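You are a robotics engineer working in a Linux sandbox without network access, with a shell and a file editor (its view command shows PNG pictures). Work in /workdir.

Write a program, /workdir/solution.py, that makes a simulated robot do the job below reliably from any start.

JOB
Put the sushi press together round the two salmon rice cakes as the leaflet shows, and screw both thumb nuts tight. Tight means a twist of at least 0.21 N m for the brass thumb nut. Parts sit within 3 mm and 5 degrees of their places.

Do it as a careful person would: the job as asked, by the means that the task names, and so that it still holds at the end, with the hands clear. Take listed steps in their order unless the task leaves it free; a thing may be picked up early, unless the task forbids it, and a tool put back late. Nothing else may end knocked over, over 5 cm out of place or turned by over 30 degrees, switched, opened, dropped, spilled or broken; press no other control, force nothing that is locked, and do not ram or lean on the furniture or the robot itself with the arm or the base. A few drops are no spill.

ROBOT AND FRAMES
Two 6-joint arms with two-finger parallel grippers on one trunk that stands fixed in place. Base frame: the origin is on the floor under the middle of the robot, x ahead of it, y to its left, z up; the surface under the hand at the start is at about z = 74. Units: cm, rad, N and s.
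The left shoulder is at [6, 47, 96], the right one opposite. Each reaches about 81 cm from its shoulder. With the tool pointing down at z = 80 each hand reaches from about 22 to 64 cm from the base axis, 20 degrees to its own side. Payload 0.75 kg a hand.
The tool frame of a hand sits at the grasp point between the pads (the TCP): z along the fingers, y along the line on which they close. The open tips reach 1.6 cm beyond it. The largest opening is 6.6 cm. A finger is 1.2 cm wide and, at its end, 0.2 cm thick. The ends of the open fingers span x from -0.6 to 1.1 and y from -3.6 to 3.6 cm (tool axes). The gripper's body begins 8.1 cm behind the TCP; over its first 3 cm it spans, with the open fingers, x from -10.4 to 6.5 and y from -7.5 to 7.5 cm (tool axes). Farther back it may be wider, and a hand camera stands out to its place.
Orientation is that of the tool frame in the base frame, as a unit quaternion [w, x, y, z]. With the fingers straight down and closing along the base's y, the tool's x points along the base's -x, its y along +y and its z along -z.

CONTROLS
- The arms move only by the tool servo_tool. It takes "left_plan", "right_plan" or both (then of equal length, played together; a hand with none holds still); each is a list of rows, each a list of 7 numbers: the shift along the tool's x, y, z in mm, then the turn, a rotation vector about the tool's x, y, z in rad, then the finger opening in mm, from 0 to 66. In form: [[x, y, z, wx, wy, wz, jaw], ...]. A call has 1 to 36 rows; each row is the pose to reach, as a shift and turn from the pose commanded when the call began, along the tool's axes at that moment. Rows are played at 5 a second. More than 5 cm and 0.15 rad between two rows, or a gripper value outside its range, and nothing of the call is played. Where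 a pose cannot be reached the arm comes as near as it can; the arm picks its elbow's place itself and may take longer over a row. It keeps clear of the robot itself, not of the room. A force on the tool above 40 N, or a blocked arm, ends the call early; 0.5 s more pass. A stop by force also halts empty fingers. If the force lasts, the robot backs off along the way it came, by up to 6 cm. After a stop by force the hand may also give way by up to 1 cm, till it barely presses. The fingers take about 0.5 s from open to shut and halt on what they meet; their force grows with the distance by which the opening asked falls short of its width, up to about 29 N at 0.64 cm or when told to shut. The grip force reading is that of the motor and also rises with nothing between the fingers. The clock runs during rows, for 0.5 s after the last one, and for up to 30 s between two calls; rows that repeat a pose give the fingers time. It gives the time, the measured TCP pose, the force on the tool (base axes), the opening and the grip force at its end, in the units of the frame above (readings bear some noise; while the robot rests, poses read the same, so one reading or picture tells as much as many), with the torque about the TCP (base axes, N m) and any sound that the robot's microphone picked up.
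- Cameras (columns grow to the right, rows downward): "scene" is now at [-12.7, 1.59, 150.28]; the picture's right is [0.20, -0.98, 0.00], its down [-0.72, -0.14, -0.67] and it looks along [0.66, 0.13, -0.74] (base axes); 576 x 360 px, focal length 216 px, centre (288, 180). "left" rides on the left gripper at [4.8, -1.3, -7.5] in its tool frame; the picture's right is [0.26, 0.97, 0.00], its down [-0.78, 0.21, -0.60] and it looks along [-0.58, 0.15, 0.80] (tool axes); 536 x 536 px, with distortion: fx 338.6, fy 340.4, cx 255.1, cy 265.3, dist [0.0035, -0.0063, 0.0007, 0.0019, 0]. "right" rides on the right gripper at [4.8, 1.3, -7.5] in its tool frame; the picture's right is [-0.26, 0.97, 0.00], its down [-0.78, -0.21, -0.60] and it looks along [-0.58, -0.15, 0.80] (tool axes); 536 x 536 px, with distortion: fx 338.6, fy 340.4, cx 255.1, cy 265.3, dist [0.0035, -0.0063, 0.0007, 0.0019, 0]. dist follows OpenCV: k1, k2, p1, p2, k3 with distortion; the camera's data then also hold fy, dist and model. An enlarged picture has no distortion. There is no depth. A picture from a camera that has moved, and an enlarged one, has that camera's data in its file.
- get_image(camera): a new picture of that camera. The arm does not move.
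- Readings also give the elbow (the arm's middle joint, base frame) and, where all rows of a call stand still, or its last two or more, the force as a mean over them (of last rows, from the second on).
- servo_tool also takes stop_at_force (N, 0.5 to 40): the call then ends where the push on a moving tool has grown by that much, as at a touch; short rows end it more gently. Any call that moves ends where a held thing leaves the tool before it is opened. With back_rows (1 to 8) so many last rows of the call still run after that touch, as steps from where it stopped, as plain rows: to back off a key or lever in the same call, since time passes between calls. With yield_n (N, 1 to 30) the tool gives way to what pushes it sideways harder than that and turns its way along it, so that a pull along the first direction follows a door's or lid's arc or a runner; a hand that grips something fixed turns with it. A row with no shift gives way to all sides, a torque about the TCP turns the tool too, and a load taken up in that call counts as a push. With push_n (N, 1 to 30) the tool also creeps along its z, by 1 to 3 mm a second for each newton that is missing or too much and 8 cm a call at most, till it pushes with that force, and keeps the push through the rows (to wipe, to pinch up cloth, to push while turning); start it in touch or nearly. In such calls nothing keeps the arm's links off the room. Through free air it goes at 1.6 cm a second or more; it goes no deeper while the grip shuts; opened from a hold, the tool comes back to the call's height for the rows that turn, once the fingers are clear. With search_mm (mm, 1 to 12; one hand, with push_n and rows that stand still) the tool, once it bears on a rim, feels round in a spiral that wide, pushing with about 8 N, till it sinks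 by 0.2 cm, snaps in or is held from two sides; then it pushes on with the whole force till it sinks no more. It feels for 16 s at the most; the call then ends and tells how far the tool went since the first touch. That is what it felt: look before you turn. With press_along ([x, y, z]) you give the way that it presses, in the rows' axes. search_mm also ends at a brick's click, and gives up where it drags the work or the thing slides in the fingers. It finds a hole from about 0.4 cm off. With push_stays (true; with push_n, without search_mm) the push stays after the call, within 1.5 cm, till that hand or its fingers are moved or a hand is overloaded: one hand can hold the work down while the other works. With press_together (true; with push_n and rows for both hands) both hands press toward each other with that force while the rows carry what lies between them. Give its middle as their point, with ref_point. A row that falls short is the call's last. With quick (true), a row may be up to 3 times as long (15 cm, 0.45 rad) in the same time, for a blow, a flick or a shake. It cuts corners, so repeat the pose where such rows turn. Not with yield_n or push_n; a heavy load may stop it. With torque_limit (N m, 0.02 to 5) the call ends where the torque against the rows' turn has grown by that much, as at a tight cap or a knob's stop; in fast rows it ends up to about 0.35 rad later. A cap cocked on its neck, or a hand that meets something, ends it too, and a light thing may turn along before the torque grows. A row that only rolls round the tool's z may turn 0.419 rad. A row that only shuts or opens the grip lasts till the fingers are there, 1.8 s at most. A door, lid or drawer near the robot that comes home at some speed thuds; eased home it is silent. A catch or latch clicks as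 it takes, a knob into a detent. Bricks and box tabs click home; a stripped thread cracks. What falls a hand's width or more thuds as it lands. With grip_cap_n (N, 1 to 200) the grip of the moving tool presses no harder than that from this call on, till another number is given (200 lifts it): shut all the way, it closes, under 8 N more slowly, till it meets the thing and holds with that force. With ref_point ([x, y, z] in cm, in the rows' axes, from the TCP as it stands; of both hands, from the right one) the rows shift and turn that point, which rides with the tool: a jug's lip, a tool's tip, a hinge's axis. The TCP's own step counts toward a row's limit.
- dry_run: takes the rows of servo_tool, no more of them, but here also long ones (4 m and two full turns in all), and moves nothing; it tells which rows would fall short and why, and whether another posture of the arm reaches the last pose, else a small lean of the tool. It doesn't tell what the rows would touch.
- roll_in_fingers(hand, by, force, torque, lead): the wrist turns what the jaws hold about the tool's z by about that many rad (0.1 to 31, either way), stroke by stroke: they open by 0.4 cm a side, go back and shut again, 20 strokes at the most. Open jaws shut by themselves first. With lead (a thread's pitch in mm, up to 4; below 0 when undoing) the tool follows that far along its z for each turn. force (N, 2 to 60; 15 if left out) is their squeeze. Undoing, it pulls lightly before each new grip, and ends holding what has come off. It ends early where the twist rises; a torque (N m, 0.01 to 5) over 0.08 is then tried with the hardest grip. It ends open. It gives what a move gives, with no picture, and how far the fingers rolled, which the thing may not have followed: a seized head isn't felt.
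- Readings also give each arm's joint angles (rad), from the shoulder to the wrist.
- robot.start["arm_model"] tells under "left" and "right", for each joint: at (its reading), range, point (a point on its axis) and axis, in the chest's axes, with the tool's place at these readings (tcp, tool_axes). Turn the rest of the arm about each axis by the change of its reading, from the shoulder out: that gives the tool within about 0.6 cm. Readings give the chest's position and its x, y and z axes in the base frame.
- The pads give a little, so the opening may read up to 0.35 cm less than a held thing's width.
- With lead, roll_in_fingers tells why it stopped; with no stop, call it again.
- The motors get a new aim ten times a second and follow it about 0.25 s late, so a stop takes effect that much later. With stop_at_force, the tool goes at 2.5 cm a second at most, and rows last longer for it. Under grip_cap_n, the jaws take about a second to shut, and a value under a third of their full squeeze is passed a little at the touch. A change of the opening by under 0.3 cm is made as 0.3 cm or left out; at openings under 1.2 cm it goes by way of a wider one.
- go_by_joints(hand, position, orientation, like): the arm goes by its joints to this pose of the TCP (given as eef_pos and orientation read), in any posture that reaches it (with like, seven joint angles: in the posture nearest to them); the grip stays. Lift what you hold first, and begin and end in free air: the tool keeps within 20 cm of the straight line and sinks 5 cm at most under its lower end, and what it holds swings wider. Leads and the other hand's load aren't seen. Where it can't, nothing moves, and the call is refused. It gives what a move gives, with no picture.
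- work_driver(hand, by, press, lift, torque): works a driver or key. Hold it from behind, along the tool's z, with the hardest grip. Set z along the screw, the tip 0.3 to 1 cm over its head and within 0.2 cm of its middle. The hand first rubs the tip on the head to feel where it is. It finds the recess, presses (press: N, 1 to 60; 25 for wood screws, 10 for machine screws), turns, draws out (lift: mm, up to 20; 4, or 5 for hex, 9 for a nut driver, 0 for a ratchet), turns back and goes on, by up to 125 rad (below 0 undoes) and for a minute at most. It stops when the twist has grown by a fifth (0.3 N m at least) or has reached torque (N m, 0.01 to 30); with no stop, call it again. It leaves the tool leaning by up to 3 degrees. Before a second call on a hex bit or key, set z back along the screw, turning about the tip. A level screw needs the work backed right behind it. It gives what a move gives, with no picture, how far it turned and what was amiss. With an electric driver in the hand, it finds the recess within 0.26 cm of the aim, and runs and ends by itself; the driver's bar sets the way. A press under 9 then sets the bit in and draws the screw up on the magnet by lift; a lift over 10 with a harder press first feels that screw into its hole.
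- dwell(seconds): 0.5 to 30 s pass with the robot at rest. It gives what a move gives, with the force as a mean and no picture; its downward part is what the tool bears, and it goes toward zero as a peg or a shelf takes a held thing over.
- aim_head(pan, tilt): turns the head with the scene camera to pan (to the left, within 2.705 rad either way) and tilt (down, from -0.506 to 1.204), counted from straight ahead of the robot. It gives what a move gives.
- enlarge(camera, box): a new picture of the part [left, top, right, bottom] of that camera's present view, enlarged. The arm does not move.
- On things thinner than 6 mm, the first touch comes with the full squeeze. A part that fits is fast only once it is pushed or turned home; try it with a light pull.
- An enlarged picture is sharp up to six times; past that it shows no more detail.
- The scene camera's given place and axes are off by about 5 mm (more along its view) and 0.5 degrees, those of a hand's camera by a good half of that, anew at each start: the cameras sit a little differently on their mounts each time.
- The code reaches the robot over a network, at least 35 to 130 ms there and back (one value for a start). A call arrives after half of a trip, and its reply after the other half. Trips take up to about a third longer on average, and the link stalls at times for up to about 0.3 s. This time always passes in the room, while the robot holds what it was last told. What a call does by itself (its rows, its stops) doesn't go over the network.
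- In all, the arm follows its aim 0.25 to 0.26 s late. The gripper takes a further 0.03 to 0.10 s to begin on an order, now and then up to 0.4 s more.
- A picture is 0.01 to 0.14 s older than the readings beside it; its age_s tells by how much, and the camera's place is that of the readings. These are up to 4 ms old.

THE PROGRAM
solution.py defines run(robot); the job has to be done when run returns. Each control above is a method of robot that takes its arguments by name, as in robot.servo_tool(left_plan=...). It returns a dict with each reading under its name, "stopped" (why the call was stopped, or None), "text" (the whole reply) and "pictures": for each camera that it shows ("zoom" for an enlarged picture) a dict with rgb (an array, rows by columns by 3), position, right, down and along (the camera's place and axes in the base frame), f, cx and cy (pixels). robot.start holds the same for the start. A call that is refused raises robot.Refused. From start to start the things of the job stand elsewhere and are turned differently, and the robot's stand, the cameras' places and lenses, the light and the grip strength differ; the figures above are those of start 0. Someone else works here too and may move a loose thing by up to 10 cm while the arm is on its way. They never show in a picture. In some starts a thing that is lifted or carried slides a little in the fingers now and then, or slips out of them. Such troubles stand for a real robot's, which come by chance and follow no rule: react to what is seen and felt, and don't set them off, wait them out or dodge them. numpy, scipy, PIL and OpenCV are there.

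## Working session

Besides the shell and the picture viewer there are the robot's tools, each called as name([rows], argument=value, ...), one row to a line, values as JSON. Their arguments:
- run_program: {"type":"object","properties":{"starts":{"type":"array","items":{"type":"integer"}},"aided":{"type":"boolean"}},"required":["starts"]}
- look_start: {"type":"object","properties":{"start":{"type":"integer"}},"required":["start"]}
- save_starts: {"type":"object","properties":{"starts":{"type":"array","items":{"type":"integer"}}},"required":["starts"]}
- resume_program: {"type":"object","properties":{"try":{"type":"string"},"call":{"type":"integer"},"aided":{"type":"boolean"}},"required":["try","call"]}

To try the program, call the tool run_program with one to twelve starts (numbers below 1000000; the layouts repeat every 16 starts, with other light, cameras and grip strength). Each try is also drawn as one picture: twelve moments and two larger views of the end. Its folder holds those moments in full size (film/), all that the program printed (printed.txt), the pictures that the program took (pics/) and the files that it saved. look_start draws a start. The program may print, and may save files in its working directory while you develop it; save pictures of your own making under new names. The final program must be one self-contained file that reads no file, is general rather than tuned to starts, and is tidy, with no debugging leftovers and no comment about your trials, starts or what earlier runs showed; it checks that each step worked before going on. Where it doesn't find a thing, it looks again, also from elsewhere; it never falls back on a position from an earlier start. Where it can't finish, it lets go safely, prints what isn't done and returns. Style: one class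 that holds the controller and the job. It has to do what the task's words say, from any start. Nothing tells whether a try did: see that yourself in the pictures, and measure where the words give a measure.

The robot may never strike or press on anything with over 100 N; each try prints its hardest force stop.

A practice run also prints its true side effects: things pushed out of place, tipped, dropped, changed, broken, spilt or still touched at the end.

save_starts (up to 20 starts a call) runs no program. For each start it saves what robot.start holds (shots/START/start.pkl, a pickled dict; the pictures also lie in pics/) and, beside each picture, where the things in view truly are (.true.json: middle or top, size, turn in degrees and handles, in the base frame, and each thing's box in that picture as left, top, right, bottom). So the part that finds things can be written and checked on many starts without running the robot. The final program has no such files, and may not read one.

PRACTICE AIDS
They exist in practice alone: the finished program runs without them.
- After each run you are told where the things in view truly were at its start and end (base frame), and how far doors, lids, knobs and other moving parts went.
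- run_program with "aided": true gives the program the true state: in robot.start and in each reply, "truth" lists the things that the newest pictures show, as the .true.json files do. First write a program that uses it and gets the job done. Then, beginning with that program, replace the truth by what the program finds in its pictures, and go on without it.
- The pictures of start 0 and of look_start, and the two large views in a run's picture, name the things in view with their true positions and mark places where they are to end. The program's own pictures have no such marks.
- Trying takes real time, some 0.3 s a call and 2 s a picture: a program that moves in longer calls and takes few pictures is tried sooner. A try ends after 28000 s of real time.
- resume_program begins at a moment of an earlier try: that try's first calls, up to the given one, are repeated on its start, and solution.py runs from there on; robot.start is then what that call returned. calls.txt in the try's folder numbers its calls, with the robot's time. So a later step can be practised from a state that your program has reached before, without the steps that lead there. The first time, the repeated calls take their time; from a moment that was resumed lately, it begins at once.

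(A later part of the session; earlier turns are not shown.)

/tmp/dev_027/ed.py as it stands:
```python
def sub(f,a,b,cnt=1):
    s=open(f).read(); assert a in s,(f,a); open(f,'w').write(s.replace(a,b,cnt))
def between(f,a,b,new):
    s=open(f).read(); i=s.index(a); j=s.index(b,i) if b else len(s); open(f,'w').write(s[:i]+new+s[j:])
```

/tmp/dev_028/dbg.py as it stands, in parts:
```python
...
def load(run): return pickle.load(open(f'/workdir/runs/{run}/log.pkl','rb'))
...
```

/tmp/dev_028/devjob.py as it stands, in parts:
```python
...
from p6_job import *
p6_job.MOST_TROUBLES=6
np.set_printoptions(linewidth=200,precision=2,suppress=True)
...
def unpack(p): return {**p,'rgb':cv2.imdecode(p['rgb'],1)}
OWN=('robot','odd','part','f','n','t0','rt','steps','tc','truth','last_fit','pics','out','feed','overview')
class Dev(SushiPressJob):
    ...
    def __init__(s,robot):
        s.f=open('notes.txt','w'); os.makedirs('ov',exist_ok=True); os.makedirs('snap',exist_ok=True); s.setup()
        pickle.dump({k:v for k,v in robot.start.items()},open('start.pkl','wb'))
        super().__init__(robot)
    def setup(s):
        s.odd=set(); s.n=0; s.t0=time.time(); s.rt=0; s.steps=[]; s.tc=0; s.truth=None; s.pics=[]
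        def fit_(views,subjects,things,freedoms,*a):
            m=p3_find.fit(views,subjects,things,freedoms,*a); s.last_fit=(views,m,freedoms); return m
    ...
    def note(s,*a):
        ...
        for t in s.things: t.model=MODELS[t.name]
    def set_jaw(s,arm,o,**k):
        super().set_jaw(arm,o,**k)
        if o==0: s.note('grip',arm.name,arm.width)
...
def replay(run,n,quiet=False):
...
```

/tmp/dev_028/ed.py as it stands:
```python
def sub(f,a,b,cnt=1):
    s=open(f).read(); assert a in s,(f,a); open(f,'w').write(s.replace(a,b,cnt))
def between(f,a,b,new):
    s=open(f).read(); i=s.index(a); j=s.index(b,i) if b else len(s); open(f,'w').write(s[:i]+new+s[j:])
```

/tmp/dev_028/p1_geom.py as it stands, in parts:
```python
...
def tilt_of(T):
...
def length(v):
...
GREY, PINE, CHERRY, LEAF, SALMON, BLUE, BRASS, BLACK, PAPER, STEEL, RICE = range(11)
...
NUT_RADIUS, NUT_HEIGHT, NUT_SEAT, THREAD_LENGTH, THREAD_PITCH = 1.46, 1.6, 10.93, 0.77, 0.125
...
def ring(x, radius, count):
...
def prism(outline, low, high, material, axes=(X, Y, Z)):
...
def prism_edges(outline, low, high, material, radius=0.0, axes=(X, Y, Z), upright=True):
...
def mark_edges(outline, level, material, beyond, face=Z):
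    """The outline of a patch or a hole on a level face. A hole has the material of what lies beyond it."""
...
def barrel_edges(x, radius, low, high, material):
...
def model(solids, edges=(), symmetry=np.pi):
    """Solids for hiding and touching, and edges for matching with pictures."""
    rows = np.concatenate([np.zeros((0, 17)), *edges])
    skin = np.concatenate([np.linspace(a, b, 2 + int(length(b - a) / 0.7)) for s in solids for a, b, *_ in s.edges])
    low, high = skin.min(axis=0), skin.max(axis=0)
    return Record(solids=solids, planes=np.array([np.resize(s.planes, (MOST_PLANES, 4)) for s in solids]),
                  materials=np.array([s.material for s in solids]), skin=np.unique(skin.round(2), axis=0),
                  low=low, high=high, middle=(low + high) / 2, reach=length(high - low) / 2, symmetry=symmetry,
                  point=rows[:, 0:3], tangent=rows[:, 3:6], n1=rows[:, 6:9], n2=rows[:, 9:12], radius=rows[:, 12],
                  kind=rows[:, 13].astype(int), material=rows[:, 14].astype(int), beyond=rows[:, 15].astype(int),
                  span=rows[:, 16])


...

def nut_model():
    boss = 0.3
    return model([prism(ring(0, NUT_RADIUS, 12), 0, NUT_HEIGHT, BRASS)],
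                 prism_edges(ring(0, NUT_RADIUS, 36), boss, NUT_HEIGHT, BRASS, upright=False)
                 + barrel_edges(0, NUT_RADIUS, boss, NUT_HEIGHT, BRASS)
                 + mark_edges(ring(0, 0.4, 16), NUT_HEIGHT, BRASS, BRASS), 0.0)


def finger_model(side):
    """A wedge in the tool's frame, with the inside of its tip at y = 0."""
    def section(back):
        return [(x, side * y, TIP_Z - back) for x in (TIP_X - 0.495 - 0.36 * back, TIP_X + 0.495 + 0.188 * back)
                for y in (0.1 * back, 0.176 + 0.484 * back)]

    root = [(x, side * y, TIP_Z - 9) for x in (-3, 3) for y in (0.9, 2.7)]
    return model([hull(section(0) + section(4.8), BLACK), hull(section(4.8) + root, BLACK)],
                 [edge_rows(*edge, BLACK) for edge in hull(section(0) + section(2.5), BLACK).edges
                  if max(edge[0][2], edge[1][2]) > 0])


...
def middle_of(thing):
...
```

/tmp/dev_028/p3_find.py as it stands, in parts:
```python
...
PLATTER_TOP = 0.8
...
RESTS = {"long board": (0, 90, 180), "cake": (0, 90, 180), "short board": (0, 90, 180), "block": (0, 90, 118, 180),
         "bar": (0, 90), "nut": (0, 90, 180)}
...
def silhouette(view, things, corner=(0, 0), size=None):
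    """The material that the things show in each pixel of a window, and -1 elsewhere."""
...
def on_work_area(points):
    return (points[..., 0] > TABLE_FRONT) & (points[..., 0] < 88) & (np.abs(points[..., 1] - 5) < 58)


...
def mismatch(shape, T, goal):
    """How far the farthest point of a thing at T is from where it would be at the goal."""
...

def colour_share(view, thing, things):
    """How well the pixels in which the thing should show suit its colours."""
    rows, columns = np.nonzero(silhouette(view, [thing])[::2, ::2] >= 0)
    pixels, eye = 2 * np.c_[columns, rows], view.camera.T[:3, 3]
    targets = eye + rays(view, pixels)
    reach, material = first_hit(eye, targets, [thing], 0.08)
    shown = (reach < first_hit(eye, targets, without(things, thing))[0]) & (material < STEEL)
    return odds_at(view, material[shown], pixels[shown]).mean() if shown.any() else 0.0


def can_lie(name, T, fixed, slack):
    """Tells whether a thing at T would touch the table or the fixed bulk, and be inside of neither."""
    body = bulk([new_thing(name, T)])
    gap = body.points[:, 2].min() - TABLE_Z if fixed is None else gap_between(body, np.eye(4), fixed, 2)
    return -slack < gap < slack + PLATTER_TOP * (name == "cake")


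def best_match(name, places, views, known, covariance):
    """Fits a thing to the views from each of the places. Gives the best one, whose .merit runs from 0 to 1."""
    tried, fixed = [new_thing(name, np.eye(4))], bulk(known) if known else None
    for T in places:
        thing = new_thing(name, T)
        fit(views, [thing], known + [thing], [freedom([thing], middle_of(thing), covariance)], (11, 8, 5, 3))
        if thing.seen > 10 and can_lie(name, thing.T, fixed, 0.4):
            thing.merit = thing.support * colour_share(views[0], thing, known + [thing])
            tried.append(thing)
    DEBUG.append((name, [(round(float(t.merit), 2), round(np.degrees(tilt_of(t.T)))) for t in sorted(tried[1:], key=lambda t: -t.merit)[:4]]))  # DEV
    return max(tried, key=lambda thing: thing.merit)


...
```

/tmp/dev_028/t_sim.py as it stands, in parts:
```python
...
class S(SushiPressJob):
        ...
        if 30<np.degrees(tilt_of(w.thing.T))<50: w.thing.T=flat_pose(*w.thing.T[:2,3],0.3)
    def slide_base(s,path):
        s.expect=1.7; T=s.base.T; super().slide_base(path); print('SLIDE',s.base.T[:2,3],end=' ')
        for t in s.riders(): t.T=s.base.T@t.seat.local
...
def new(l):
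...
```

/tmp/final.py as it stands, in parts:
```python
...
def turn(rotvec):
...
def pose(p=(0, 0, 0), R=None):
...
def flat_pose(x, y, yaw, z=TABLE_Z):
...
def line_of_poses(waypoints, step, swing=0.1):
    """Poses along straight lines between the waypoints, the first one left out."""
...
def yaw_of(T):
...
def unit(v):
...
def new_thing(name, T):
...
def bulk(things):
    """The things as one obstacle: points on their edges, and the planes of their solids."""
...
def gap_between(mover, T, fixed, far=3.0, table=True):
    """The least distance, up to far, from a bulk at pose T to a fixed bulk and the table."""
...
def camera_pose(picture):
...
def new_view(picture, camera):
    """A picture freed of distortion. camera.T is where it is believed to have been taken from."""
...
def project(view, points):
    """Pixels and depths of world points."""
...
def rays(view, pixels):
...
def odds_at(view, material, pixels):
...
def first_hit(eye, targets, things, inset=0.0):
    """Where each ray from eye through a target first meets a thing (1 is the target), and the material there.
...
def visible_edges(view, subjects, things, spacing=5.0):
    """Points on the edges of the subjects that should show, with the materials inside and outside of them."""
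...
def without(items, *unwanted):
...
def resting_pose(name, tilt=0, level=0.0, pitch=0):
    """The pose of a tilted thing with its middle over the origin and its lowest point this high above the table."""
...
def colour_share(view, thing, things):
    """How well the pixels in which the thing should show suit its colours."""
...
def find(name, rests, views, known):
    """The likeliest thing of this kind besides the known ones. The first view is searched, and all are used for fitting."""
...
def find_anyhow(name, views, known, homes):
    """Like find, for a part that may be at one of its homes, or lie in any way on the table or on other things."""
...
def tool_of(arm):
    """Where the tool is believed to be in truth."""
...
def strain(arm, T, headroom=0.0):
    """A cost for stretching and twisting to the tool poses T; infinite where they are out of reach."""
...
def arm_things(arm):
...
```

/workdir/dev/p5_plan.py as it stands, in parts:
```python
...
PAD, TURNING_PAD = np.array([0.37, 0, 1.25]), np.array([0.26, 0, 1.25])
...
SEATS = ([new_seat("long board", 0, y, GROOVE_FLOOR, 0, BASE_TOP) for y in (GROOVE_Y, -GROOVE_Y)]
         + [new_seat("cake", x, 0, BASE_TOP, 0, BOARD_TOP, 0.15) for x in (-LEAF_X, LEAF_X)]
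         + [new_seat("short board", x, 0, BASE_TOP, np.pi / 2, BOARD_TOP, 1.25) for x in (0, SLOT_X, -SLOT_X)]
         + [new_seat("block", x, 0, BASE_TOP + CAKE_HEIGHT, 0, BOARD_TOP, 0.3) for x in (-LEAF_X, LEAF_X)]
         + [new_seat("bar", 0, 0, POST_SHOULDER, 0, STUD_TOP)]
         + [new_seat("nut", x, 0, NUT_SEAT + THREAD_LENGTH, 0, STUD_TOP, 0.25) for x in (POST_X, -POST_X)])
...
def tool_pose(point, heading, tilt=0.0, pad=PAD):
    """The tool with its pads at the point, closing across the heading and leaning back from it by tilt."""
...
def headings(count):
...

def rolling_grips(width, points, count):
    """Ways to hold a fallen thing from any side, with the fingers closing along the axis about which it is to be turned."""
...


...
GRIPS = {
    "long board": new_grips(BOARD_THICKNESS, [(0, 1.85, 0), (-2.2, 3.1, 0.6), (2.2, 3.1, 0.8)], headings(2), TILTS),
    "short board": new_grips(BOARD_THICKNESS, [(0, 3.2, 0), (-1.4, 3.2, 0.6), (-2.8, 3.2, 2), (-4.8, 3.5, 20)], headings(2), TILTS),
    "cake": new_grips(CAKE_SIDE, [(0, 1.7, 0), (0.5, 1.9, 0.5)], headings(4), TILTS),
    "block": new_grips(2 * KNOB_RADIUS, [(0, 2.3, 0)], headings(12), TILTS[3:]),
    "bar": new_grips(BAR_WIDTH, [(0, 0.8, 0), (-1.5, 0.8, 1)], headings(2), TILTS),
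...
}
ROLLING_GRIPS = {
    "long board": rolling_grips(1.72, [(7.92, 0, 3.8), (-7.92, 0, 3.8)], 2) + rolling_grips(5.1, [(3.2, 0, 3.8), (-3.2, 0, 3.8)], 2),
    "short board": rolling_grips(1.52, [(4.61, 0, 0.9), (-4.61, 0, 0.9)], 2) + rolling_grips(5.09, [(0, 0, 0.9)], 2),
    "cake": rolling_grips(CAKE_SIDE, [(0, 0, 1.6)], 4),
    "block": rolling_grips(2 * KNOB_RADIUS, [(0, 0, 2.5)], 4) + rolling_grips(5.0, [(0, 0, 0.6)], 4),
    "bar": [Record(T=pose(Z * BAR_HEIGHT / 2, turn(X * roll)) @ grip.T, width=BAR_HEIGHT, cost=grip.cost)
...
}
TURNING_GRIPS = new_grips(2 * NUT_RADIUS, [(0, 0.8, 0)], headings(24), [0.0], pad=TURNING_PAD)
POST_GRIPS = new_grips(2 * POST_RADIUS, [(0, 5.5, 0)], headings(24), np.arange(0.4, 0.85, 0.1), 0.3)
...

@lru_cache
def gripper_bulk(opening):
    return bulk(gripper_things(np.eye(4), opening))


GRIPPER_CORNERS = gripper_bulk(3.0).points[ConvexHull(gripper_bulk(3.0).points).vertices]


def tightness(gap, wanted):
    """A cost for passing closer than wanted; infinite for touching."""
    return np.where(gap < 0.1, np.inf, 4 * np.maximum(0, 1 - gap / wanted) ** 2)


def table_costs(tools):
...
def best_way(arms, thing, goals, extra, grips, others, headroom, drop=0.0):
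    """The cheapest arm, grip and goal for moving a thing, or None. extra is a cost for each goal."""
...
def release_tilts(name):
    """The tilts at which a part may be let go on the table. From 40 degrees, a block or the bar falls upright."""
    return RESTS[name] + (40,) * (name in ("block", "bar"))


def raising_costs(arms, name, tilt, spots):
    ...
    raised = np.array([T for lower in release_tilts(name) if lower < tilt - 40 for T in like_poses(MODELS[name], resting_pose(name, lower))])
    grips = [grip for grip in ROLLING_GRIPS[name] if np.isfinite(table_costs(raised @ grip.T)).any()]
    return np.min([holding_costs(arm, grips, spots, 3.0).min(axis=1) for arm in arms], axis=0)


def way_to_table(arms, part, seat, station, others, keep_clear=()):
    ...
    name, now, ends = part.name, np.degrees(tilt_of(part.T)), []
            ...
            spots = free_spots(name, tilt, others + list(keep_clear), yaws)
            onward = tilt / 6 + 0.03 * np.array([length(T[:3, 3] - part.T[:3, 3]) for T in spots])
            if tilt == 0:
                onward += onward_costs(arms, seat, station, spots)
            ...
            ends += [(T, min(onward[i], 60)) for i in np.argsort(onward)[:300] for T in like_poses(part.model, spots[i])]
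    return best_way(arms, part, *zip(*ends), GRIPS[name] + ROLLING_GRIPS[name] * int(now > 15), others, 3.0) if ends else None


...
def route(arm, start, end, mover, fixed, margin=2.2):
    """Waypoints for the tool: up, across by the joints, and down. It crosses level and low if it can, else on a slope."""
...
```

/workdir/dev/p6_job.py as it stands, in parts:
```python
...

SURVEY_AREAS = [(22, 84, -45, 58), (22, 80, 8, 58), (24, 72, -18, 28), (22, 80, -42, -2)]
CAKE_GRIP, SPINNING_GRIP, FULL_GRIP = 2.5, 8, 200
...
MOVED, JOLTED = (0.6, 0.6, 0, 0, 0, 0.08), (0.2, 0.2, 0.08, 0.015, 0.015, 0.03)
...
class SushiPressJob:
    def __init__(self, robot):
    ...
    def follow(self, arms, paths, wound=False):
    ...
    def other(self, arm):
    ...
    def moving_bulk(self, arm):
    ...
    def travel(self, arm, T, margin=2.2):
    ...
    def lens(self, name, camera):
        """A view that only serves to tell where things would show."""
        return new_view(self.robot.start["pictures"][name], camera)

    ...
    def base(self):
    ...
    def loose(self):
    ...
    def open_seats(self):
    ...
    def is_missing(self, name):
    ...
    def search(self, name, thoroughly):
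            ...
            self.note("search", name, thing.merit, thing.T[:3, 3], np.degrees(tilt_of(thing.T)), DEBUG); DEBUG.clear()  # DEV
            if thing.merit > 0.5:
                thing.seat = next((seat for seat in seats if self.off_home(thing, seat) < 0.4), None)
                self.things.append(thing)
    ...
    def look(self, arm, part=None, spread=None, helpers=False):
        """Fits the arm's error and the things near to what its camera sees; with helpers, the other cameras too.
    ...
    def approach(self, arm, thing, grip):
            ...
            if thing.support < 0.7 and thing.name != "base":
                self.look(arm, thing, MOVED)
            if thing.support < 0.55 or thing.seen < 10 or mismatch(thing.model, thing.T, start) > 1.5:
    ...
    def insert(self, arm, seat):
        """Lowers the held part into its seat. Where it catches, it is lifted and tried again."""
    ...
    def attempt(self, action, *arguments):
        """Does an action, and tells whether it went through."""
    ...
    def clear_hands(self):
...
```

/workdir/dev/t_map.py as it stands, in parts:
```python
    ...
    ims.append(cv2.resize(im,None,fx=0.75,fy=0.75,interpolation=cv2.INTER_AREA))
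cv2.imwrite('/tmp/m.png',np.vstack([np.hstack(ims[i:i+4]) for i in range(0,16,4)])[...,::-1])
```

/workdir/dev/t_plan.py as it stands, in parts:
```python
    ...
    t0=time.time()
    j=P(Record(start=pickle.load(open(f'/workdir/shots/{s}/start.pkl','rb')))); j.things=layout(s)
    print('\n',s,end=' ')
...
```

```bash
cd /workdir/dev; python3 - <<'E'
from ed import *
between('p1_geom.py','def nut_model():','def finger_model','''def nut_model():
    boss, neck = 0.37, 0.85
    return model([prism(ring(0, NUT_RADIUS, 12), boss, NUT_HEIGHT, BRASS), prism(ring(0, neck, 8), 0, boss, BRASS)],
                 prism_edges(ring(0, NUT_RADIUS, 36), boss, NUT_HEIGHT, BRASS, upright=False)
                 + prism_edges(ring(0, neck, 20), 0, boss, BRASS, upright=False)[::2]
                 + barrel_edges(0, NUT_RADIUS, boss, NUT_HEIGHT, BRASS) + barrel_edges(0, neck, 0, boss, BRASS)
                 + mark_edges(ring(0, 0.4, 16), NUT_HEIGHT, BRASS, BRASS) + mark_edges(ring(0, 0.4, 16), 0, BRASS, BRASS, -Z), 0.0)


''')
sub('p6_job.py','                self.look(arm, thing, MOVED)','                self.look(arm, thing, MOVED, helpers=True)')
E
cat > /tmp/a.py <<'E'
from devjob import *
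j=replay('028_start15',251,True)
homes=[j.base.T@s.local for s in j.open_seats() if s.name=='cake']
g=find_anyhow('cake',j.overview,j.things,homes); print(g.T,g.merit,g.support,g.seen,p3_find.DEBUG)
t=find('cake',[resting_pose('cake',0,PLATTER_TOP)],j.overview,j.things); print(t.T,t.merit,t.support,t.seen, colour_share(j.overview[0],t,j.things+[t]))
tiles=[]
for th in (g,t):
  for v in (j.overview[0],j.overview[2 if th is g else 3]):
    e=visible_edges(v,[th],j.things+[th],1.0); c=np.clip(project(v,middle_of(th))[0].astype(int),60,v.size-60)
    im=cv2.resize(np.uint8(np.clip(v.rgb*1.3,0,255))[c[1]-60:c[1]+60,c[0]-60:c[0]+60],None,fx=3,fy=3,interpolation=cv2.INTER_CUBIC)
    for p in e.pixel: cv2.circle(im,tuple(np.rint((p-c+60+0.5)*3).astype(int).tolist()),1,(0,255,0),-1)
    o=cv2.resize(np.uint8(255*v.odds[SALMON])[c[1]-60:c[1]+60,c[0]-60:c[0]+60],None,fx=3,fy=3)
    tiles.append(np.vstack([im,np.dstack([o]*3)]))
cv2.imwrite('/tmp/m.png',np.hstack(tiles)[...,::-1])
E
./py /tmp/a.py
```

```text
[[ 0.01 -0.47  0.88 31.07]
 [ 1.    0.01 -0.01 -2.4 ]
 [-0.    0.88  0.47 78.34]
 [ 0.    0.    0.    1.  ]] 0.9468477964401245 1.0 28.0 [('cake', [(0.71, 0), (0.69, 0), (0.69, 0), (0.69, 0)]), ('cake', [(0.0, 0)]), ('cake', [(0.95, 62), (0.95, 91), (0.86, 117), (0.86, 91)])]
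[[  0.98  -0.19  -0.    46.28]
 [  0.19   0.98  -0.   -24.75]
 [  0.     0.     1.    74.8 ]
 [  0.     0.     0.     1.  ]] 0.6931650638580322 1.0 67.0 0.69316506
```

View /tmp/m.png

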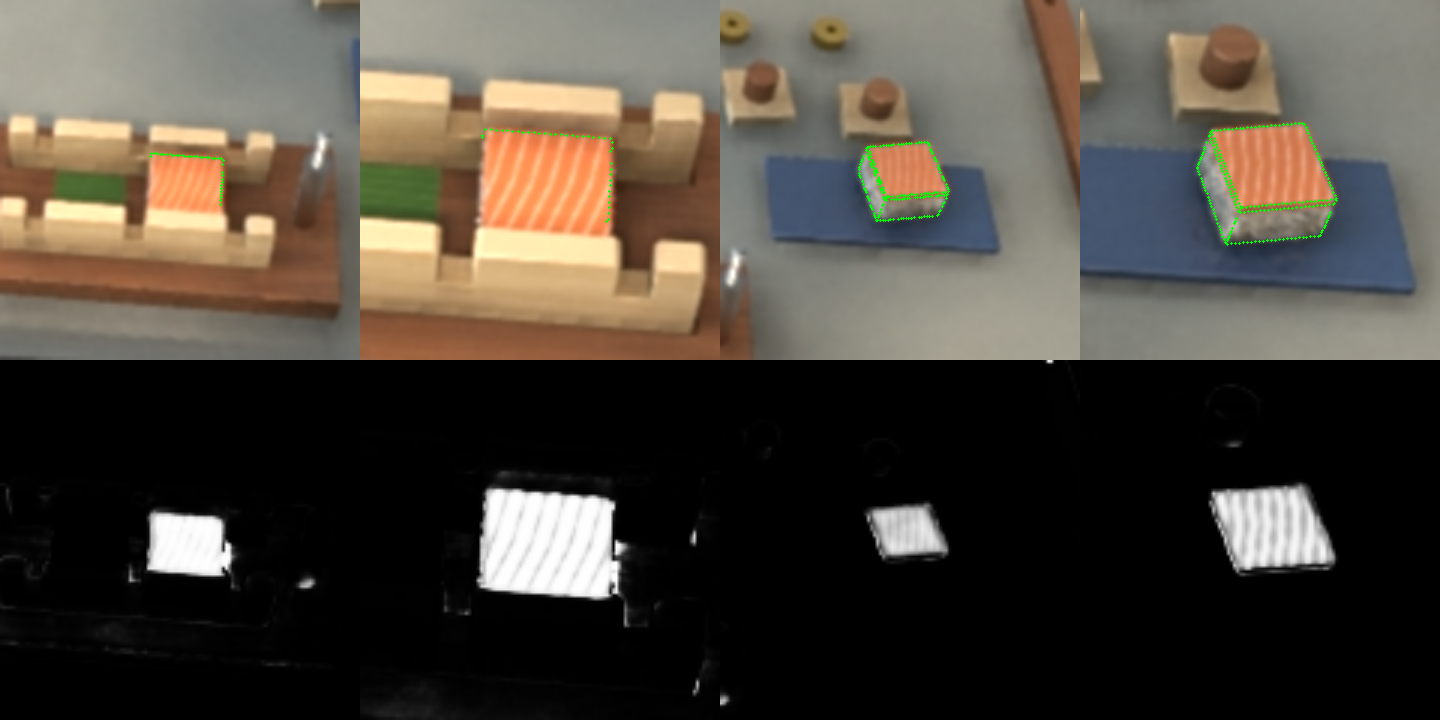

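```bash
cd /workdir/dev; python3 - <<'E'
from ed import *
between('p3_find.py','def colour_share','def can_lie','''def colour_share(view, thing, known):
    """How well the pixels in which the thing should show suit its colours. Those that known things explain count less."""
    rows, columns = np.nonzero(silhouette(view, [thing])[::2, ::2] >= 0)
    pixels, eye = 2 * np.c_[columns, rows], view.camera.T[:3, 3]
    targets = eye + rays(view, pixels)
    (reach, material), (behind, background) = first_hit(eye, targets, [thing], 0.08), first_hit(eye, targets, known)
    coloured = np.isfinite(reach) & (material < STEEL)
    suits = np.minimum(1.5 * odds_at(view, material, pixels), np.where(background == material, 0.4, 1))
    return suits[coloured & (reach < behind)].sum() / max(np.sum(coloured & (reach < behind)), 0.35 * coloured.sum(), 1)


''')
sub('p3_find.py','colour_share(views[0], thing, known + [thing])','colour_share(views[0], thing, known)')
sub('p1_geom.py','''    skin = np.concatenate([np.linspace(a, b, 2 + int(length(b - a) / 0.7)) for s in solids for a, b, *_ in s.edges])
''','''    skin = np.concatenate([np.linspace(a, b, 2 + int(length(b - a) / 0.7)) for s in solids for a, b, *_ in s.edges]
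                          + [[s.corners.mean(axis=0)] for s in solids])
''')
E
cat > t_find.py <<'E'
"""find_anyhow on recorded scans: each kind removed once (should be found), and not removed (false merit).  t_find.py RUN step"""
from devjob import *
import glob
Dev.overlay=lambda s,t:None
r=sys.argv[1]
ns=[int(f.split('/')[-1][:4]) for f in sorted(glob.glob(f'/workdir/runs/{r}/ov/*_scan.jpg'))]
for n in ns[int(sys.argv[3])::int(sys.argv[2])]:
    j=replay(r,n,True); out=[]; t0=time.time()
    for name in RESTS:
        mine=[t for t in j.things if t.name==name and t.seen>20]
        homes=[j.base.T@s.local for s in j.open_seats() if s.name==name]
        f=find_anyhow(name,j.overview,j.things,homes).merit if not j.is_missing(name) else -1
        s=f'{name[:2]} f{f:.2f}'
        for t in mine[-1:]:
            g=find_anyhow(name,j.overview,without(j.things,t),homes+([j.base.T@t.seat.local] if t.seat else []))
            e=mismatch(t.model,g.T,t.T); s+=f' {"S" if t.seat else "L"}{g.merit:.2f}'+(f'!{e:.1f}/{np.degrees(tilt_of(g.T)):.0f}' if e>0.6 else '')
        out.append(s)
    print(n,' | '.join(out),f'{time.time()-t0:.0f}s',flush=True)
E
(timeout 560 ./py t_find.py 028_start15 4 0 > /tmp/o1 2>&1 & timeout 560 ./py t_find.py 028_start10 4 2 > /tmp/o2 2>&1; wait); cat /tmp/o1 /tmp/o2
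```

```text
10 lo f0.48 L1.00 | ca f0.05 L0.84!1.1/0 | sh f0.57 L0.94 | bl f0.47 L0.85 | ba f0.18 L0.99 | nu f0.09 L0.93!2.6/90 332s
67 lo f0.39 L0.89 | ca f0.24 L0.95!1.1/0 | sh f0.61 L0.91 | bl f0.45 L0.88 | ba f0.19 L0.97 | nu f0.13 L0.96 371s
```

```bash
cd /workdir/dev; python3 - <<'E'
from ed import *
sub('p3_find.py','''    body = bulk([new_thing(name, T)])
    gap = body.points[:, 2].min() - TABLE_Z if fixed is None else gap_between(body, np.eye(4), fixed, 2)
    return -slack < gap < slack + PLATTER_TOP * (name == "cake")''','''    body = bulk([new_thing(name, T)])
    gap = 0 if fixed is None else min(gap_between(body, pose(Z * lift), fixed, 2) for lift in (0, PLATTER_TOP / 2))
    return -slack < gap < slack + PLATTER_TOP * (name == "cake")''')
sub('p3_find.py','can_lie(name, thing.T, fixed, 0.4)','can_lie(name, thing.T, fixed, 0.35)')
sub('p6_job.py','''            if thing.merit > 0.5:
                thing.seat''','''            if thing.merit > 0.6:
                thing.seat''')
E
cat > /tmp/a.py <<'E'
from devjob import *
import glob,json
ims=[]
for s in (0,3,5,8,10,13):
    st=pickle.load(open(f'/workdir/shots/{s}/start.pkl','rb')); p=st['pictures']['scene']; v=new_view(p,Record(T=camera_pose(p)))
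    xs,ys=np.meshgrid(np.arange(110,0,-0.4),np.arange(100,-80,-0.4),indexing='ij')
    px=project(v,np.dstack([xs,ys,0*xs+74]))[0].astype(np.float32)
    im=cv2.remap(p['rgb'],px[...,0],px[...,1],cv2.INTER_LINEAR).copy()
    for y in range(-80,100,20): cv2.line(im,(int((100-y)/0.4),0),(int((100-y)/0.4),300),(255,0,0),1); cv2.putText(im,str(y),(int((100-y)/0.4),12),0,0.4,(255,255,0))
    for x in range(20,110,20): cv2.line(im,(0,int((110-x)/0.4)),(500,int((110-x)/0.4)),(255,0,0),1); cv2.putText(im,str(x),(0,int((110-x)/0.4)),0,0.4,(255,255,0))
    ims.append(im)
cv2.imwrite('/tmp/m.png',np.vstack([np.hstack(ims[:3]),np.hstack(ims[3:])])[...,::-1])
E
./py /tmp/a.py; grep -h "relay (" ../runs/028*/notes.txt | sed 's/.*relay//; s/np.float64([0-9.]*),//' | sort | uniq -c | sort -k1 -n -r | head -30; grep -h "" ../runs/028_start0/notes.txt | grep "mv l" | sed -n 1,8p | cut -c1-150
```

```text
      7  ('right',  array([44.,  4., 74.]))
      7  ('right',  array([ 56., -28.,  74.]))
      3  ('right',  array([ 52., -20.,  74.]))
      2  ('right',  array([48.,  8., 74.]))
      2  ('right',  array([44.,  8., 74.]))
      2  ('right',  array([32.,  8., 74.]))
      1  ('right',  array([44., -8., 74.]))
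      1  ('right',  array([ 56., -36.,  74.]))
      1  ('right',  array([ 56., -24.,  74.]))
      1  ('right',  array([ 51.6 , -27.31,  75.46]))
      1  ('right',  array([ 48.4 , -20.69,  75.46]))
      1  ('left',  array([28.,  8., 74.]))
[11 t=22 w=54]    mv l 29 want [ 16.68 -43.   -17.04] err [-0.21 -0.04  0.04] [ 0.  -0.1 -0.1] F [ 1. -1.  2.]
[13 t=24 w=56]    mv l 4 want [-0.5  -3.3  -4.72] err [-0.23  0.16 -0.13] [0.4 0.  0. ] F [-4.  5.  1.]
[16 t=27 w=57]    mv l 5 want [ 0.26 -0.45 -3.4 ] err [-0.06  0.11 -0.07] [0.2 0.1 0. ] F [-4.  4.  2.]
[17 t=28 w=57]    mv l 1 want [ 0.05 -0.16 -0.3 ] err [ 0.07  0.06 -0.01] [0.2 0.1 0. ] F [-3.  4.  2.]
[18 t=29 w=57]    mv l 1 want [-0.07 -0.06 -0.12] err [ 0.03 -0.14  0.06] [-0.1 -0.2 -0.1] F [ 1. -2.  1.]
[23 t=33 w=60]    mv l 3 want [0.  0.  1.5] err [-0.32  0.27 -0.7 ] [ 0.8  0.9 -0. ] F [ 2. -2. -4.]
[25 t=44 w=64]    mv l 46 want [ 6.31 45.27  1.66] err [-0.09 -0.   -0.08] [-0.   0.  -0.2] F [ 0. -1.  1.]
[28 t=45 w=65]    mv l 1 want [-0.36 -0.13 -0.3 ] err [ 0.    0.03 -0.06] [0.1 0.  0.2] F [-0. -0.  1.]
```

View /tmp/m.png

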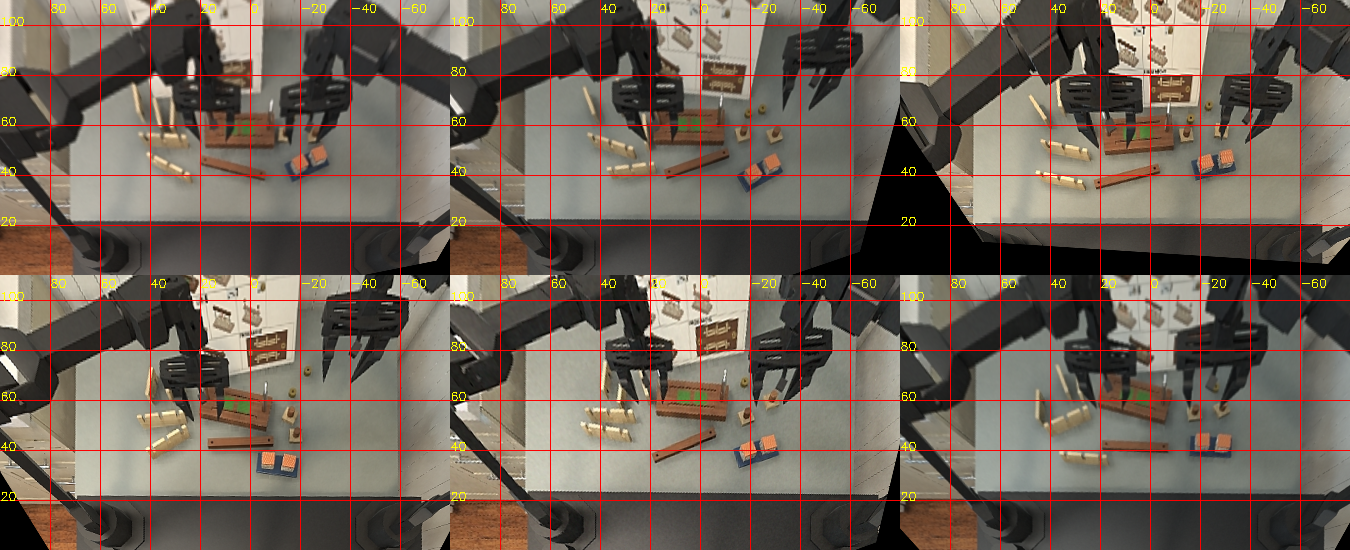

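```bash
cd /workdir/dev; python3 - <<'E'
from ed import *
sub('p3_find.py','(np.abs(points[..., 1] - 5) < 58)','(np.abs(points[..., 1] - 5) < 63)')
sub('p6_job.py','SURVEY_AREAS = [(22, 84, -45, 58), (22, 80, 8, 58), (24, 72, -18, 28), (22, 80, -42, -2)]','SURVEY_AREAS = [(22, 84, -50, 64), (22, 80, 8, 60), (24, 72, -18, 28), (22, 80, -44, -2)]')
sub('p5_plan.py','''            onward = tilt / 6 + 0.03 * np.array([length(T[:3, 3] - part.T[:3, 3]) for T in spots])
''','''            onward = tilt / 6 + np.array([0.03 * length(T[:3, 3] - part.T[:3, 3]) + 0.15 * max(0, 38 - T[0, 3]) for T in spots])
''')
sub('devjob.py','''    def set_jaw(s,arm,o,**k):''','''    def travel(s,arm,T,margin=2.2):
        if arm.load is not None and DROPS:
            name=arm.load.name; s.carries[name]=s.carries.get(name,0)+1
            if (name,s.carries[name]) in s.drops:
                fixed=bulk(without(s.things,arm.load)+arm_things(s.other(arm)))
                path=line_of_poses([tool_of(arm),*route(arm,tool_of(arm),T,s.moving_bulk(arm),fixed,margin)],2.0)
                k=min(len(path)-1,s.rng.integers(5,16)); tip=path[k]
                for _ in range(20):
                    c=path[k]@pose(R=turn(s.rng.uniform(-1,1,3)*[0.4,0.7,0]))
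                    if np.isfinite(strain(arm,c)) and gap_between(s.moving_bulk(arm),c,fixed,1)>0.5: tip=c; break
                s.follow([arm],[path[:k+1]+line_of_poses([path[k],tip],2.0)])
                s.note('DROP',name,arm.load.T[:3,3]); s.set_jaw(arm,arm.width+2.5); s.set_jaw(arm,0)
                if s.truth: s.note('LANDED',[(t['centre'],t['yaw'],t['tilt']) for t in s.truth if name.split()[0] in t['name']])
                raise RuntimeError('practice drop of '+name)
        super().travel(arm,T,margin)
    def set_jaw(s,arm,o,**k):''')
sub('devjob.py','''        super().__init__(robot)
''','''        super().__init__(robot)
        s.rng=np.random.default_rng(int(abs(robot.start['left_eef_pos'][0])*1000)+SEED); s.carries={}
        s.drops=[(n,int(s.rng.integers(1,1+c))) for n,c in (g[s.rng.integers(len(g))] for g in DROPS)]; s.note('drops',s.drops)
''')
sub('devjob.py',"p6_job.MOST_TROUBLES=6","p6_job.MOST_TROUBLES=10; DROPS=[]; SEED=0")
sub('devjob.py',"OWN=('robot',","OWN=('rng','carries','drops','robot',")
E
cat > ../solution.py <<'E'
import sys; sys.path.insert(0,'/workdir/dev')
import devjob
devjob.DROPS=[[('long board',2)],[('short board',3)],[('block',2),('bar',2),('nut',4)]]
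from devjob import run
E
cat > /tmp/a.py <<'E'
from t_sim import *
l=int(sys.argv[1])
rng=np.random.default_rng(l)
for name,done in (('long board',0),('short board',4),('cake',2),('block',7),('bar',9),('nut',10)):
  for tilt in RESTS[name][1:]:
    j=new(l); t0=time.time()
    bar=[t for t in j.things if t.name=='bar'][0]; bar.T=flat_pose(46,54,0)
    j.base.T=flat_pose(32,2,-np.pi/2)
    for s in SEATS[:done]:
        t=[t for t in j.loose() if t.name==s.name][0]; t.seat=s; t.T=j.base.T@s.local; t.tight=s.name=='nut'
    t=[t for t in j.loose() if t.name==name][0]
    for _ in range(200):
        T=flat_pose(*(t.T[:2,3]+rng.normal(0,5,2)),rng.uniform(0,6.3),0)@resting_pose(name,tilt)
        if gap_between(bulk([new_thing(name,T)]),np.eye(4),bulk(without(j.things,t)),2,False)>0.5: break
    t.T=T; print(f'\n{name} {tilt} at',T[:2,3],end=' ')
    for _ in range(8):
        if t.seat is None and not j.attempt(j.next_step): j.clear_hands(); j.troubles+=1
        if j.troubles>1: break
    print('OK' if t.seat else 'FAIL',f'{time.time()-t0:.0f}s',end='',flush=True)
E
(timeout 560 ./py /tmp/a.py 0 > /tmp/o1 2>&1 & timeout 560 ./py /tmp/a.py 5 > /tmp/o2 2>&1; wait); cut -c1-420 /tmp/o1 /tmp/o2
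```

```text
long board 90 at [34.6 28.7] lon l 0.6+1.8; [long board l c=5.7 90->0 w1.7+0.5 tool -39->51] lon l 0.1+1.8; OK 5s
long board 180 at [29.4 28.3] lon l 0.6+1.8; Trouble: no way to move a part on.
['fill', 'put_down', 'put_down'] Trouble: no way to move a part on.
['fill', 'put_down', 'put_down'] FAIL 7s
short board 90 at [63.1 36.9] sho l 0.5+1.8; sho l 1.7+1.8; [short board l c=18.0 90->90 w1.5+0.8 tool -0->-0] [short board l c=17.8 90->90 w1.5+0.8 tool -6->-6] [short board l c=17.9 90->90 w5.1+0.8 tool -6->-6] [short board l c=18.0 90->90 w1.5+0.5 tool -34->-34] [short board l c=18.3 90->90 w1.5+0.8 tool -6->-6] [short board l c=17.0 90->90 w1.5+0.8 tool 0->0] FAIL 13s
short board 180 at [68.3 46.8] sho l 0.5+1.8; sho l 1.7+1.8; [short board l c=21.7 180->90 w1.5+0.5 tool 51->-39] [short board l c=17.9 90->90 w1.5+0.8 tool -6->-6] [short board l c=17.0 90->90 w5.1+0.8 tool 0->0] [short board l c=17.0 90->90 w1.5+0.8 tool 0->0] [short board l c=17.0 90->90 w1.5+0.8 tool 0->0] [short board l c=18.5 90->90 w1.5+0.5 tool 23->23] FAIL 13s
cake 90 at [ 48.4 -17.3] cak r 2.2+1.8; [cake r c=16.2 90->90 w4.7+1.8 tool 6->6] [cake r c=5.6 90->0 w4.7+1.8 tool -34->56] cak r 1.1+1.8; OK 6s
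cake 180 at [ 31.7 -19.7] cak r 2.2+1.8; [cake r c=18.9 180->90 w4.7+1.8 tool -45->45] [cake l c=4.0 90->0 w4.7+1.8 tool 45->-45] cak l 1.4+1.8; OK 6s
block 90 at [58.5 -4.1] blo r 0.9+1.8; blo r 7.3+1.8; OK 1s
block 118 at [ 53.8 -10.2] blo r 0.9+1.8; [block r c=8.5 118->40 w5.0+1.6 tool 34->-44] blo r 1.0+1.8; OK 4s
block 180 at [ 65.6 -14.1] blo r 0.9+1.8; [block r c=17.4 180->90 w5.0+1.6 tool 39->-51] blo r 6.4+1.8; OK 5s
bar 90 at [44.9 48.4] [bar l c=7.1 90->40 w1.6+1.8 tool -6->-50] bar l 0.1+1.8; OK 2s
nut 90 at [ 66.  -14.9] [nut r c=1.5 0->0 w2.9+1.8 tool 23->23] nut r 0.0+1.8; [nut r c=5.0 90->0 w2.9+1.8 tool 45->-45] nut l 0.3+1.8; OK 4s
nut 180 at [58.3 -9.3] [nut r c=1.5 0->0 w2.9+1.8 tool 23->23] nut r 0.0+1.8; [nut r c=17.7 180->90 w2.9+1.8 tool 45->-47] [nut l c=2.7 90->0 w2.9+1.8 tool 47->-45] nut l 0.0+1.8; OK 8s

long board 90 at [33.3 24.7] lon l 0.7+1.8; [long board l c=6.5 90->0 w1.7+0.5 tool 34->-56] lon l 0.0+1.8; OK 5s
long board 180 at [39.2 39.4] lon l 1.6+1.8; Trouble: no way to move a part on.
['fill', 'put_down', 'put_down'] Trouble: no way to move a part on.
['fill', 'put_down', 'put_down'] FAIL 7s
short board 90 at [60.1 40.1] sho l 1.6+1.8; sho l 2.6+1.8; [short board l c=17.4 90->90 w1.5+0.8 tool 0->0] [short board l c=17.0 90->90 w1.5+0.8 tool 0->0] [short board l c=17.0 90->90 w5.1+0.8 tool 0->0] [short board l c=17.6 90->90 w1.5+0.8 tool 11->11] [short board l c=17.0 90->90 w5.1+0.8 tool 0->0] [short board l c=17.0 90->90 w1.5+0.8 tool 0->0] FAIL 12s
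short board 180 at [71.7 43.4] sho l 1.6+1.8; sho l 2.6+1.8; [short board l c=34.9 180->180 w1.5+0.5 tool 28->28] [short board l c=22.1 180->90 w1.5+0.5 tool -51->39] Trouble: the left hand has no clear way.
['fill', 'put_down', 'put_down', 'take', 'take', 'approach', 'travel'] [short board l c=22.1 180->90 w1.5+0.5 tool -39->51] [short board l c=17.5 90->90 w1.5+0.8 tool 0->0] [short board l c=17.0 90->90 w1.5+0.8 tool 0->0] [short board l c=17.0 90->90 w5.1+0.8 tool 0->0] FAIL 14s
cake 90 at [ 35.  -23.4] cak r 2.2+1.8; [cake r c=16.4 90->90 w4.7+1.8 tool -11->-11] [cake r c=5.0 90->0 w4.7+1.8 tool -45->45] cak r 1.1+1.8; OK 6s
cake 180 at [ 33.7 -20. ] cak r 2.2+1.8; [cake r c=18.4 180->90 w4.7+1.8 tool -45->45] [cake l c=4.0 90->0 w4.7+1.8 tool 45->-45] cak l 1.4+1.8; OK 6s
block 90 at [ 54.6 -13.9] blo r 0.9+1.8; [block r c=12.1 90->40 w5.0+1.6 tool 11->61] blo r 2.2+1.8; OK 4s
block 118 at [ 54.2 -14.3] blo r 0.9+1.8; [block r c=12.0 118->40 w5.0+1.6 tool -34->44] blo r 1.4+1.8; OK 4s
block 180 at [ 50.3 -10.6] blo r 0.9+1.8; [block r c=17.8 180->90 w5.0+1.6 tool 39->-51] [block r c=7.6 90->40 w5.0+1.6 tool -0->-50] blo r 0.1+1.8; OK 7s
bar 90 at [44.6 49.1] [bar l c=6.9 90->40 w1.6+1.8 tool -0->-50] bar l 0.1+1.8; OK 2s
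nut 90 at [65.9 -4.2] [nut r c=2.4 0->0 w2.9+1.8 tool 29->29] nut r 0.1+1.8; Trouble: no way to move a part on.
['fill', 'put_down', 'put_down'] Trouble: no way to move a part on.
['fill', 'put_down', 'put_down'] FAIL 4s
nut 180 at [ 66.5 -11.8] [nut r c=2.4 0->0 w2.9+1.8 tool 29->29] nut r 0.1+1.8; [nut r c=18.3 180->90 w2.9+1.8 tool 45->-47] [nut r c=3.8 90->0 w2.9+1.8 tool -47->45] nut l 0.3+1.8; OK 8s
```

```bash
cd /workdir/dev; python3 - <<'E'
from ed import *
between('p5_plan.py','def rolling_grips(width','TILTS = ','')
between('p5_plan.py','ROLLING_GRIPS = {','TURNING_GRIPS =','''# Where else a fallen part can be pinched: the width, the point, and the line on which the fingers close.
PINCHES = {
    "long board": [(width, (side * x, 0, 3.9), X) for width, x in ((1.72, 7.92), (5.1, 3.2)) for side in (-1, 1)]
                  + [(BOARD_THICKNESS, (0, 0, 1.2), Y)],
    "short board": [(width, (x, 0, z), X) for width, x in ((1.52, -4.61), (5.09, 0), (1.52, 4.61)) for z in (0.55, 0.8)],
    "cake": [(CAKE_SIDE, (0, 0, 1.6), line) for line in (X, Y)],
    "block": [(width, (0, 0, z), line) for width, z in ((2 * KNOB_RADIUS, 2.5), (5.0, 0.6)) for line in (X, Y)],
    "bar": [(BAR_HEIGHT, (0, y, BAR_HEIGHT / 2), Z) for y in (-0.5, 0.5)],
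    "nut": [(2 * NUT_RADIUS, (0, 0, 0.95), turn(Z * yaw) @ X) for yaw in headings(12)[:6]] + [(NUT_HEIGHT, (0, 0, 0.8), Z)],
}
''')
sub('p5_plan.py','''GRIPPER_CORNERS =''','''@lru_cache
def pinching_grips(name):
    """Ways to hold a fallen part from any side."""
    grips, fixed = [], bulk([new_thing(name, np.eye(4))])
    for (width, point, line), side, tilt in product(PINCHES[name], (1, -1), headings(64)):
        across = unit(np.cross(line, (0.3, 0, 1)))
        T = pose(point, np.c_[across, side * line, np.cross(across, side * line)]) @ tool_pose(np.zeros(3), 0, tilt, PAD + 0.2 * Z)
        if gap_between(gripper_bulk(width + 0.5), T, fixed, 0.3, False) > 0.12:
            grips.append(Record(T=T, width=width, cost=0.5))
    return grips


GRIPPER_CORNERS =''')
sub('p5_plan.py','for grip in ROLLING_GRIPS[name] if','for grip in pinching_grips(name) if')
sub('p5_plan.py','''    return best_way(arms, part, *zip(*ends), GRIPS[name] + ROLLING_GRIPS[name] * int(now > 15), others, 3.0) if ends else None''',
'''    grips = GRIPS[name] + (pinching_grips(name) if now > 15 else [])
    return best_way(arms, part, *zip(*ends), grips, others, 3.0) if ends else None''')
sub('p5_plan.py','''    """The tilts at which a part may be let go on the table. From 40 degrees, a block or the bar falls upright."""
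    return RESTS[name] + (40,) * (name in ("block", "bar"))''','''    """The tilts at which a part may be let go on the table: its rests, and those from which it falls to a better one."""
    return RESTS[name] + {"block": (40,), "bar": (40,), "long board": (130,)}.get(name, ())''')
sub('p5_plan.py','''np.cross(line, (0.3, 0, 1))''','''np.cross(line, X if line[2] else Z)''')
sub('t_sim.py','''    def slide_base''','''        if 120<np.degrees(tilt_of(w.thing.T))<140: w.thing.T=flat_pose(*w.thing.T[:2,3],yaw_of(w.thing.T),0)@resting_pose(w.thing.name,90)
    def slide_base''')
E
(timeout 560 ./py /tmp/a.py 0 > /tmp/o1 2>&1 & timeout 560 ./py /tmp/a.py 5 > /tmp/o2 2>&1; wait); cut -c1-420 /tmp/o1 /tmp/o2; cp /tmp/a.py t_fallen.py
```

```text
long board 90 at [34.6 28.7] lon l 0.6+1.8; [long board l c=5.5 90->0 w1.7+0.5 tool -39->51] lon l 0.1+1.8; OK 7s
long board 180 at [29.4 28.3] lon l 0.6+1.8; [long board l c=22.6 180->130 w1.2+1.8 tool -39->-60] [long board l c=5.6 90->0 w1.7+0.5 tool -39->51] Trouble: the left hand has no clear way.
['fill', 'put_down', 'put_down', 'take', 'take', 'approach', 'travel'] [long board l c=5.7 90->0 w1.7+0.5 tool 34->-56] lon l 0.0+1.8; OK 12s
short board 90 at [63.1 36.9] sho l 0.5+1.8; sho l 1.7+1.8; Trouble: zero-size array to reduction operation minimum which has no identity.
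['fill', 'way_to_table', 'way_to_table', 'raising_costs', '_amin'] Trouble: zero-size array to reduction operation minimum which has no identity.
['fill', 'way_to_table', 'way_to_table', 'raising_costs', '_amin'] FAIL 5s
short board 180 at [68.3 46.8] sho l 0.5+1.8; sho l 1.7+1.8; Trouble: zero-size array to reduction operation minimum which has no identity.
['fill', 'way_to_table', 'way_to_table', 'raising_costs', '_amin'] Trouble: zero-size array to reduction operation minimum which has no identity.
['fill', 'way_to_table', 'way_to_table', 'raising_costs', '_amin'] FAIL 5s
cake 90 at [ 48.4 -17.3] cak r 2.2+1.8; [cake r c=16.2 90->90 w4.7+1.8 tool 6->6] [cake r c=5.6 90->0 w4.7+1.8 tool -34->56] cak r 1.1+1.8; OK 6s
cake 180 at [ 31.7 -19.7] cak r 2.2+1.8; [cake r c=18.9 180->90 w4.7+1.8 tool -45->45] [cake l c=4.0 90->0 w4.7+1.8 tool 45->-45] cak l 1.4+1.8; OK 7s
block 90 at [58.5 -4.1] blo r 0.9+1.8; blo r 7.3+1.8; OK 2s
block 118 at [ 53.8 -10.2] blo r 0.9+1.8; [block r c=8.5 118->40 w5.0+1.6 tool 34->-44] blo r 1.0+1.8; OK 4s
block 180 at [ 65.6 -14.1] blo r 0.9+1.8; [block r c=17.4 180->90 w5.0+1.6 tool 39->-51] blo r 6.4+1.8; OK 4s
bar 90 at [44.9 48.4] [bar l c=7.3 90->40 w1.6+1.8 tool -28->-55] bar l 0.2+1.8; OK 2s
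nut 90 at [ 66.  -14.9] [nut r c=1.5 0->0 w2.9+1.8 tool 23->23] nut r 0.0+1.8; [nut r c=4.9 90->0 w2.9+1.8 tool 45->-45] nut l 0.3+1.8; OK 4s
nut 180 at [58.3 -9.3] [nut r c=1.5 0->0 w2.9+1.8 tool 23->23] nut r 0.0+1.8; [nut r c=17.8 180->90 w2.9+1.8 tool 45->-47] [nut l c=2.7 90->0 w2.9+1.8 tool 47->-45] nut l 0.0+1.8; OK 9s

long board 90 at [33.3 24.7] lon l 0.7+1.8; [long board l c=6.5 90->0 w1.7+0.5 tool 34->-56] lon l 0.0+1.8; OK 6s
long board 180 at [39.2 39.4] lon l 1.6+1.8; [long board l c=22.3 180->130 w1.2+1.8 tool -39->-60] [long board l c=5.8 90->0 w1.7+0.5 tool 34->-56] lon l 0.0+1.8; OK 9s
short board 90 at [60.1 40.1] sho l 1.6+1.8; sho l 2.6+1.8; Trouble: zero-size array to reduction operation minimum which has no identity.
['fill', 'way_to_table', 'way_to_table', 'raising_costs', '_amin'] Trouble: zero-size array to reduction operation minimum which has no identity.
['fill', 'way_to_table', 'way_to_table', 'raising_costs', '_amin'] FAIL 5s
short board 180 at [71.7 43.4] sho l 1.6+1.8; sho l 2.6+1.8; Trouble: zero-size array to reduction operation minimum which has no identity.
['fill', 'way_to_table', 'way_to_table', 'raising_costs', '_amin'] Trouble: zero-size array to reduction operation minimum which has no identity.
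['fill', 'way_to_table', 'way_to_table', 'raising_costs', '_amin'] FAIL 5s
cake 90 at [ 35.  -23.4] cak r 2.2+1.8; [cake r c=16.4 90->90 w4.7+1.8 tool -11->-11] [cake r c=5.0 90->0 w4.7+1.8 tool -45->45] cak r 1.1+1.8; OK 6s
cake 180 at [ 33.7 -20. ] cak r 2.2+1.8; [cake r c=18.4 180->90 w4.7+1.8 tool -45->45] [cake l c=4.0 90->0 w4.7+1.8 tool 45->-45] cak l 1.4+1.8; OK 7s
block 90 at [ 54.6 -13.9] blo r 0.9+1.8; [block r c=12.1 90->40 w5.0+1.6 tool 11->61] blo r 2.2+1.8; OK 5s
block 118 at [ 54.2 -14.3] blo r 0.9+1.8; [block r c=12.0 118->40 w5.0+1.6 tool -34->44] blo r 1.4+1.8; OK 4s
block 180 at [ 50.3 -10.6] blo r 0.9+1.8; [block r c=17.8 180->90 w5.0+1.6 tool 39->-51] [block r c=7.6 90->40 w5.0+1.6 tool -0->-50] blo r 0.1+1.8; OK 7s
bar 90 at [44.6 49.1] [bar l c=7.3 90->40 w1.6+1.8 tool -28->-55] bar l 0.2+1.8; OK 2s
nut 90 at [65.9 -4.2] [nut r c=2.4 0->0 w2.9+1.8 tool 29->29] nut r 0.1+1.8; [nut r c=20.0 90->90 w1.6+1.8 tool 56->11] MISS(r 1.6 [ 0.5  1.2  0.7  1.1  0.6 -1.4]) Trouble: cannot reach.
['fill', 'put_down', 'put_down', 'take', 'take', 'move', 'follow'] [nut r c=22.0 90->90 w1.6+1.8 tool 56->11] MISS(r 1.6 [ 0.5  1.2  0.7  1.1  0.6 -1.4]) Trouble: cannot reach.
['fill', 'put_down', 'put_down', 'take', 'take', 'move', 'follow'] FAIL 5s
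nut 180 at [ 66.5 -11.8] [nut r c=2.4 0->0 w2.9+1.8 tool 29->29] nut r 0.1+1.8; [nut r c=18.4 180->90 w2.9+1.8 tool 45->-47] [nut r c=3.8 90->0 w2.9+1.8 tool -47->45] nut l 0.3+1.8; OK 8s
```

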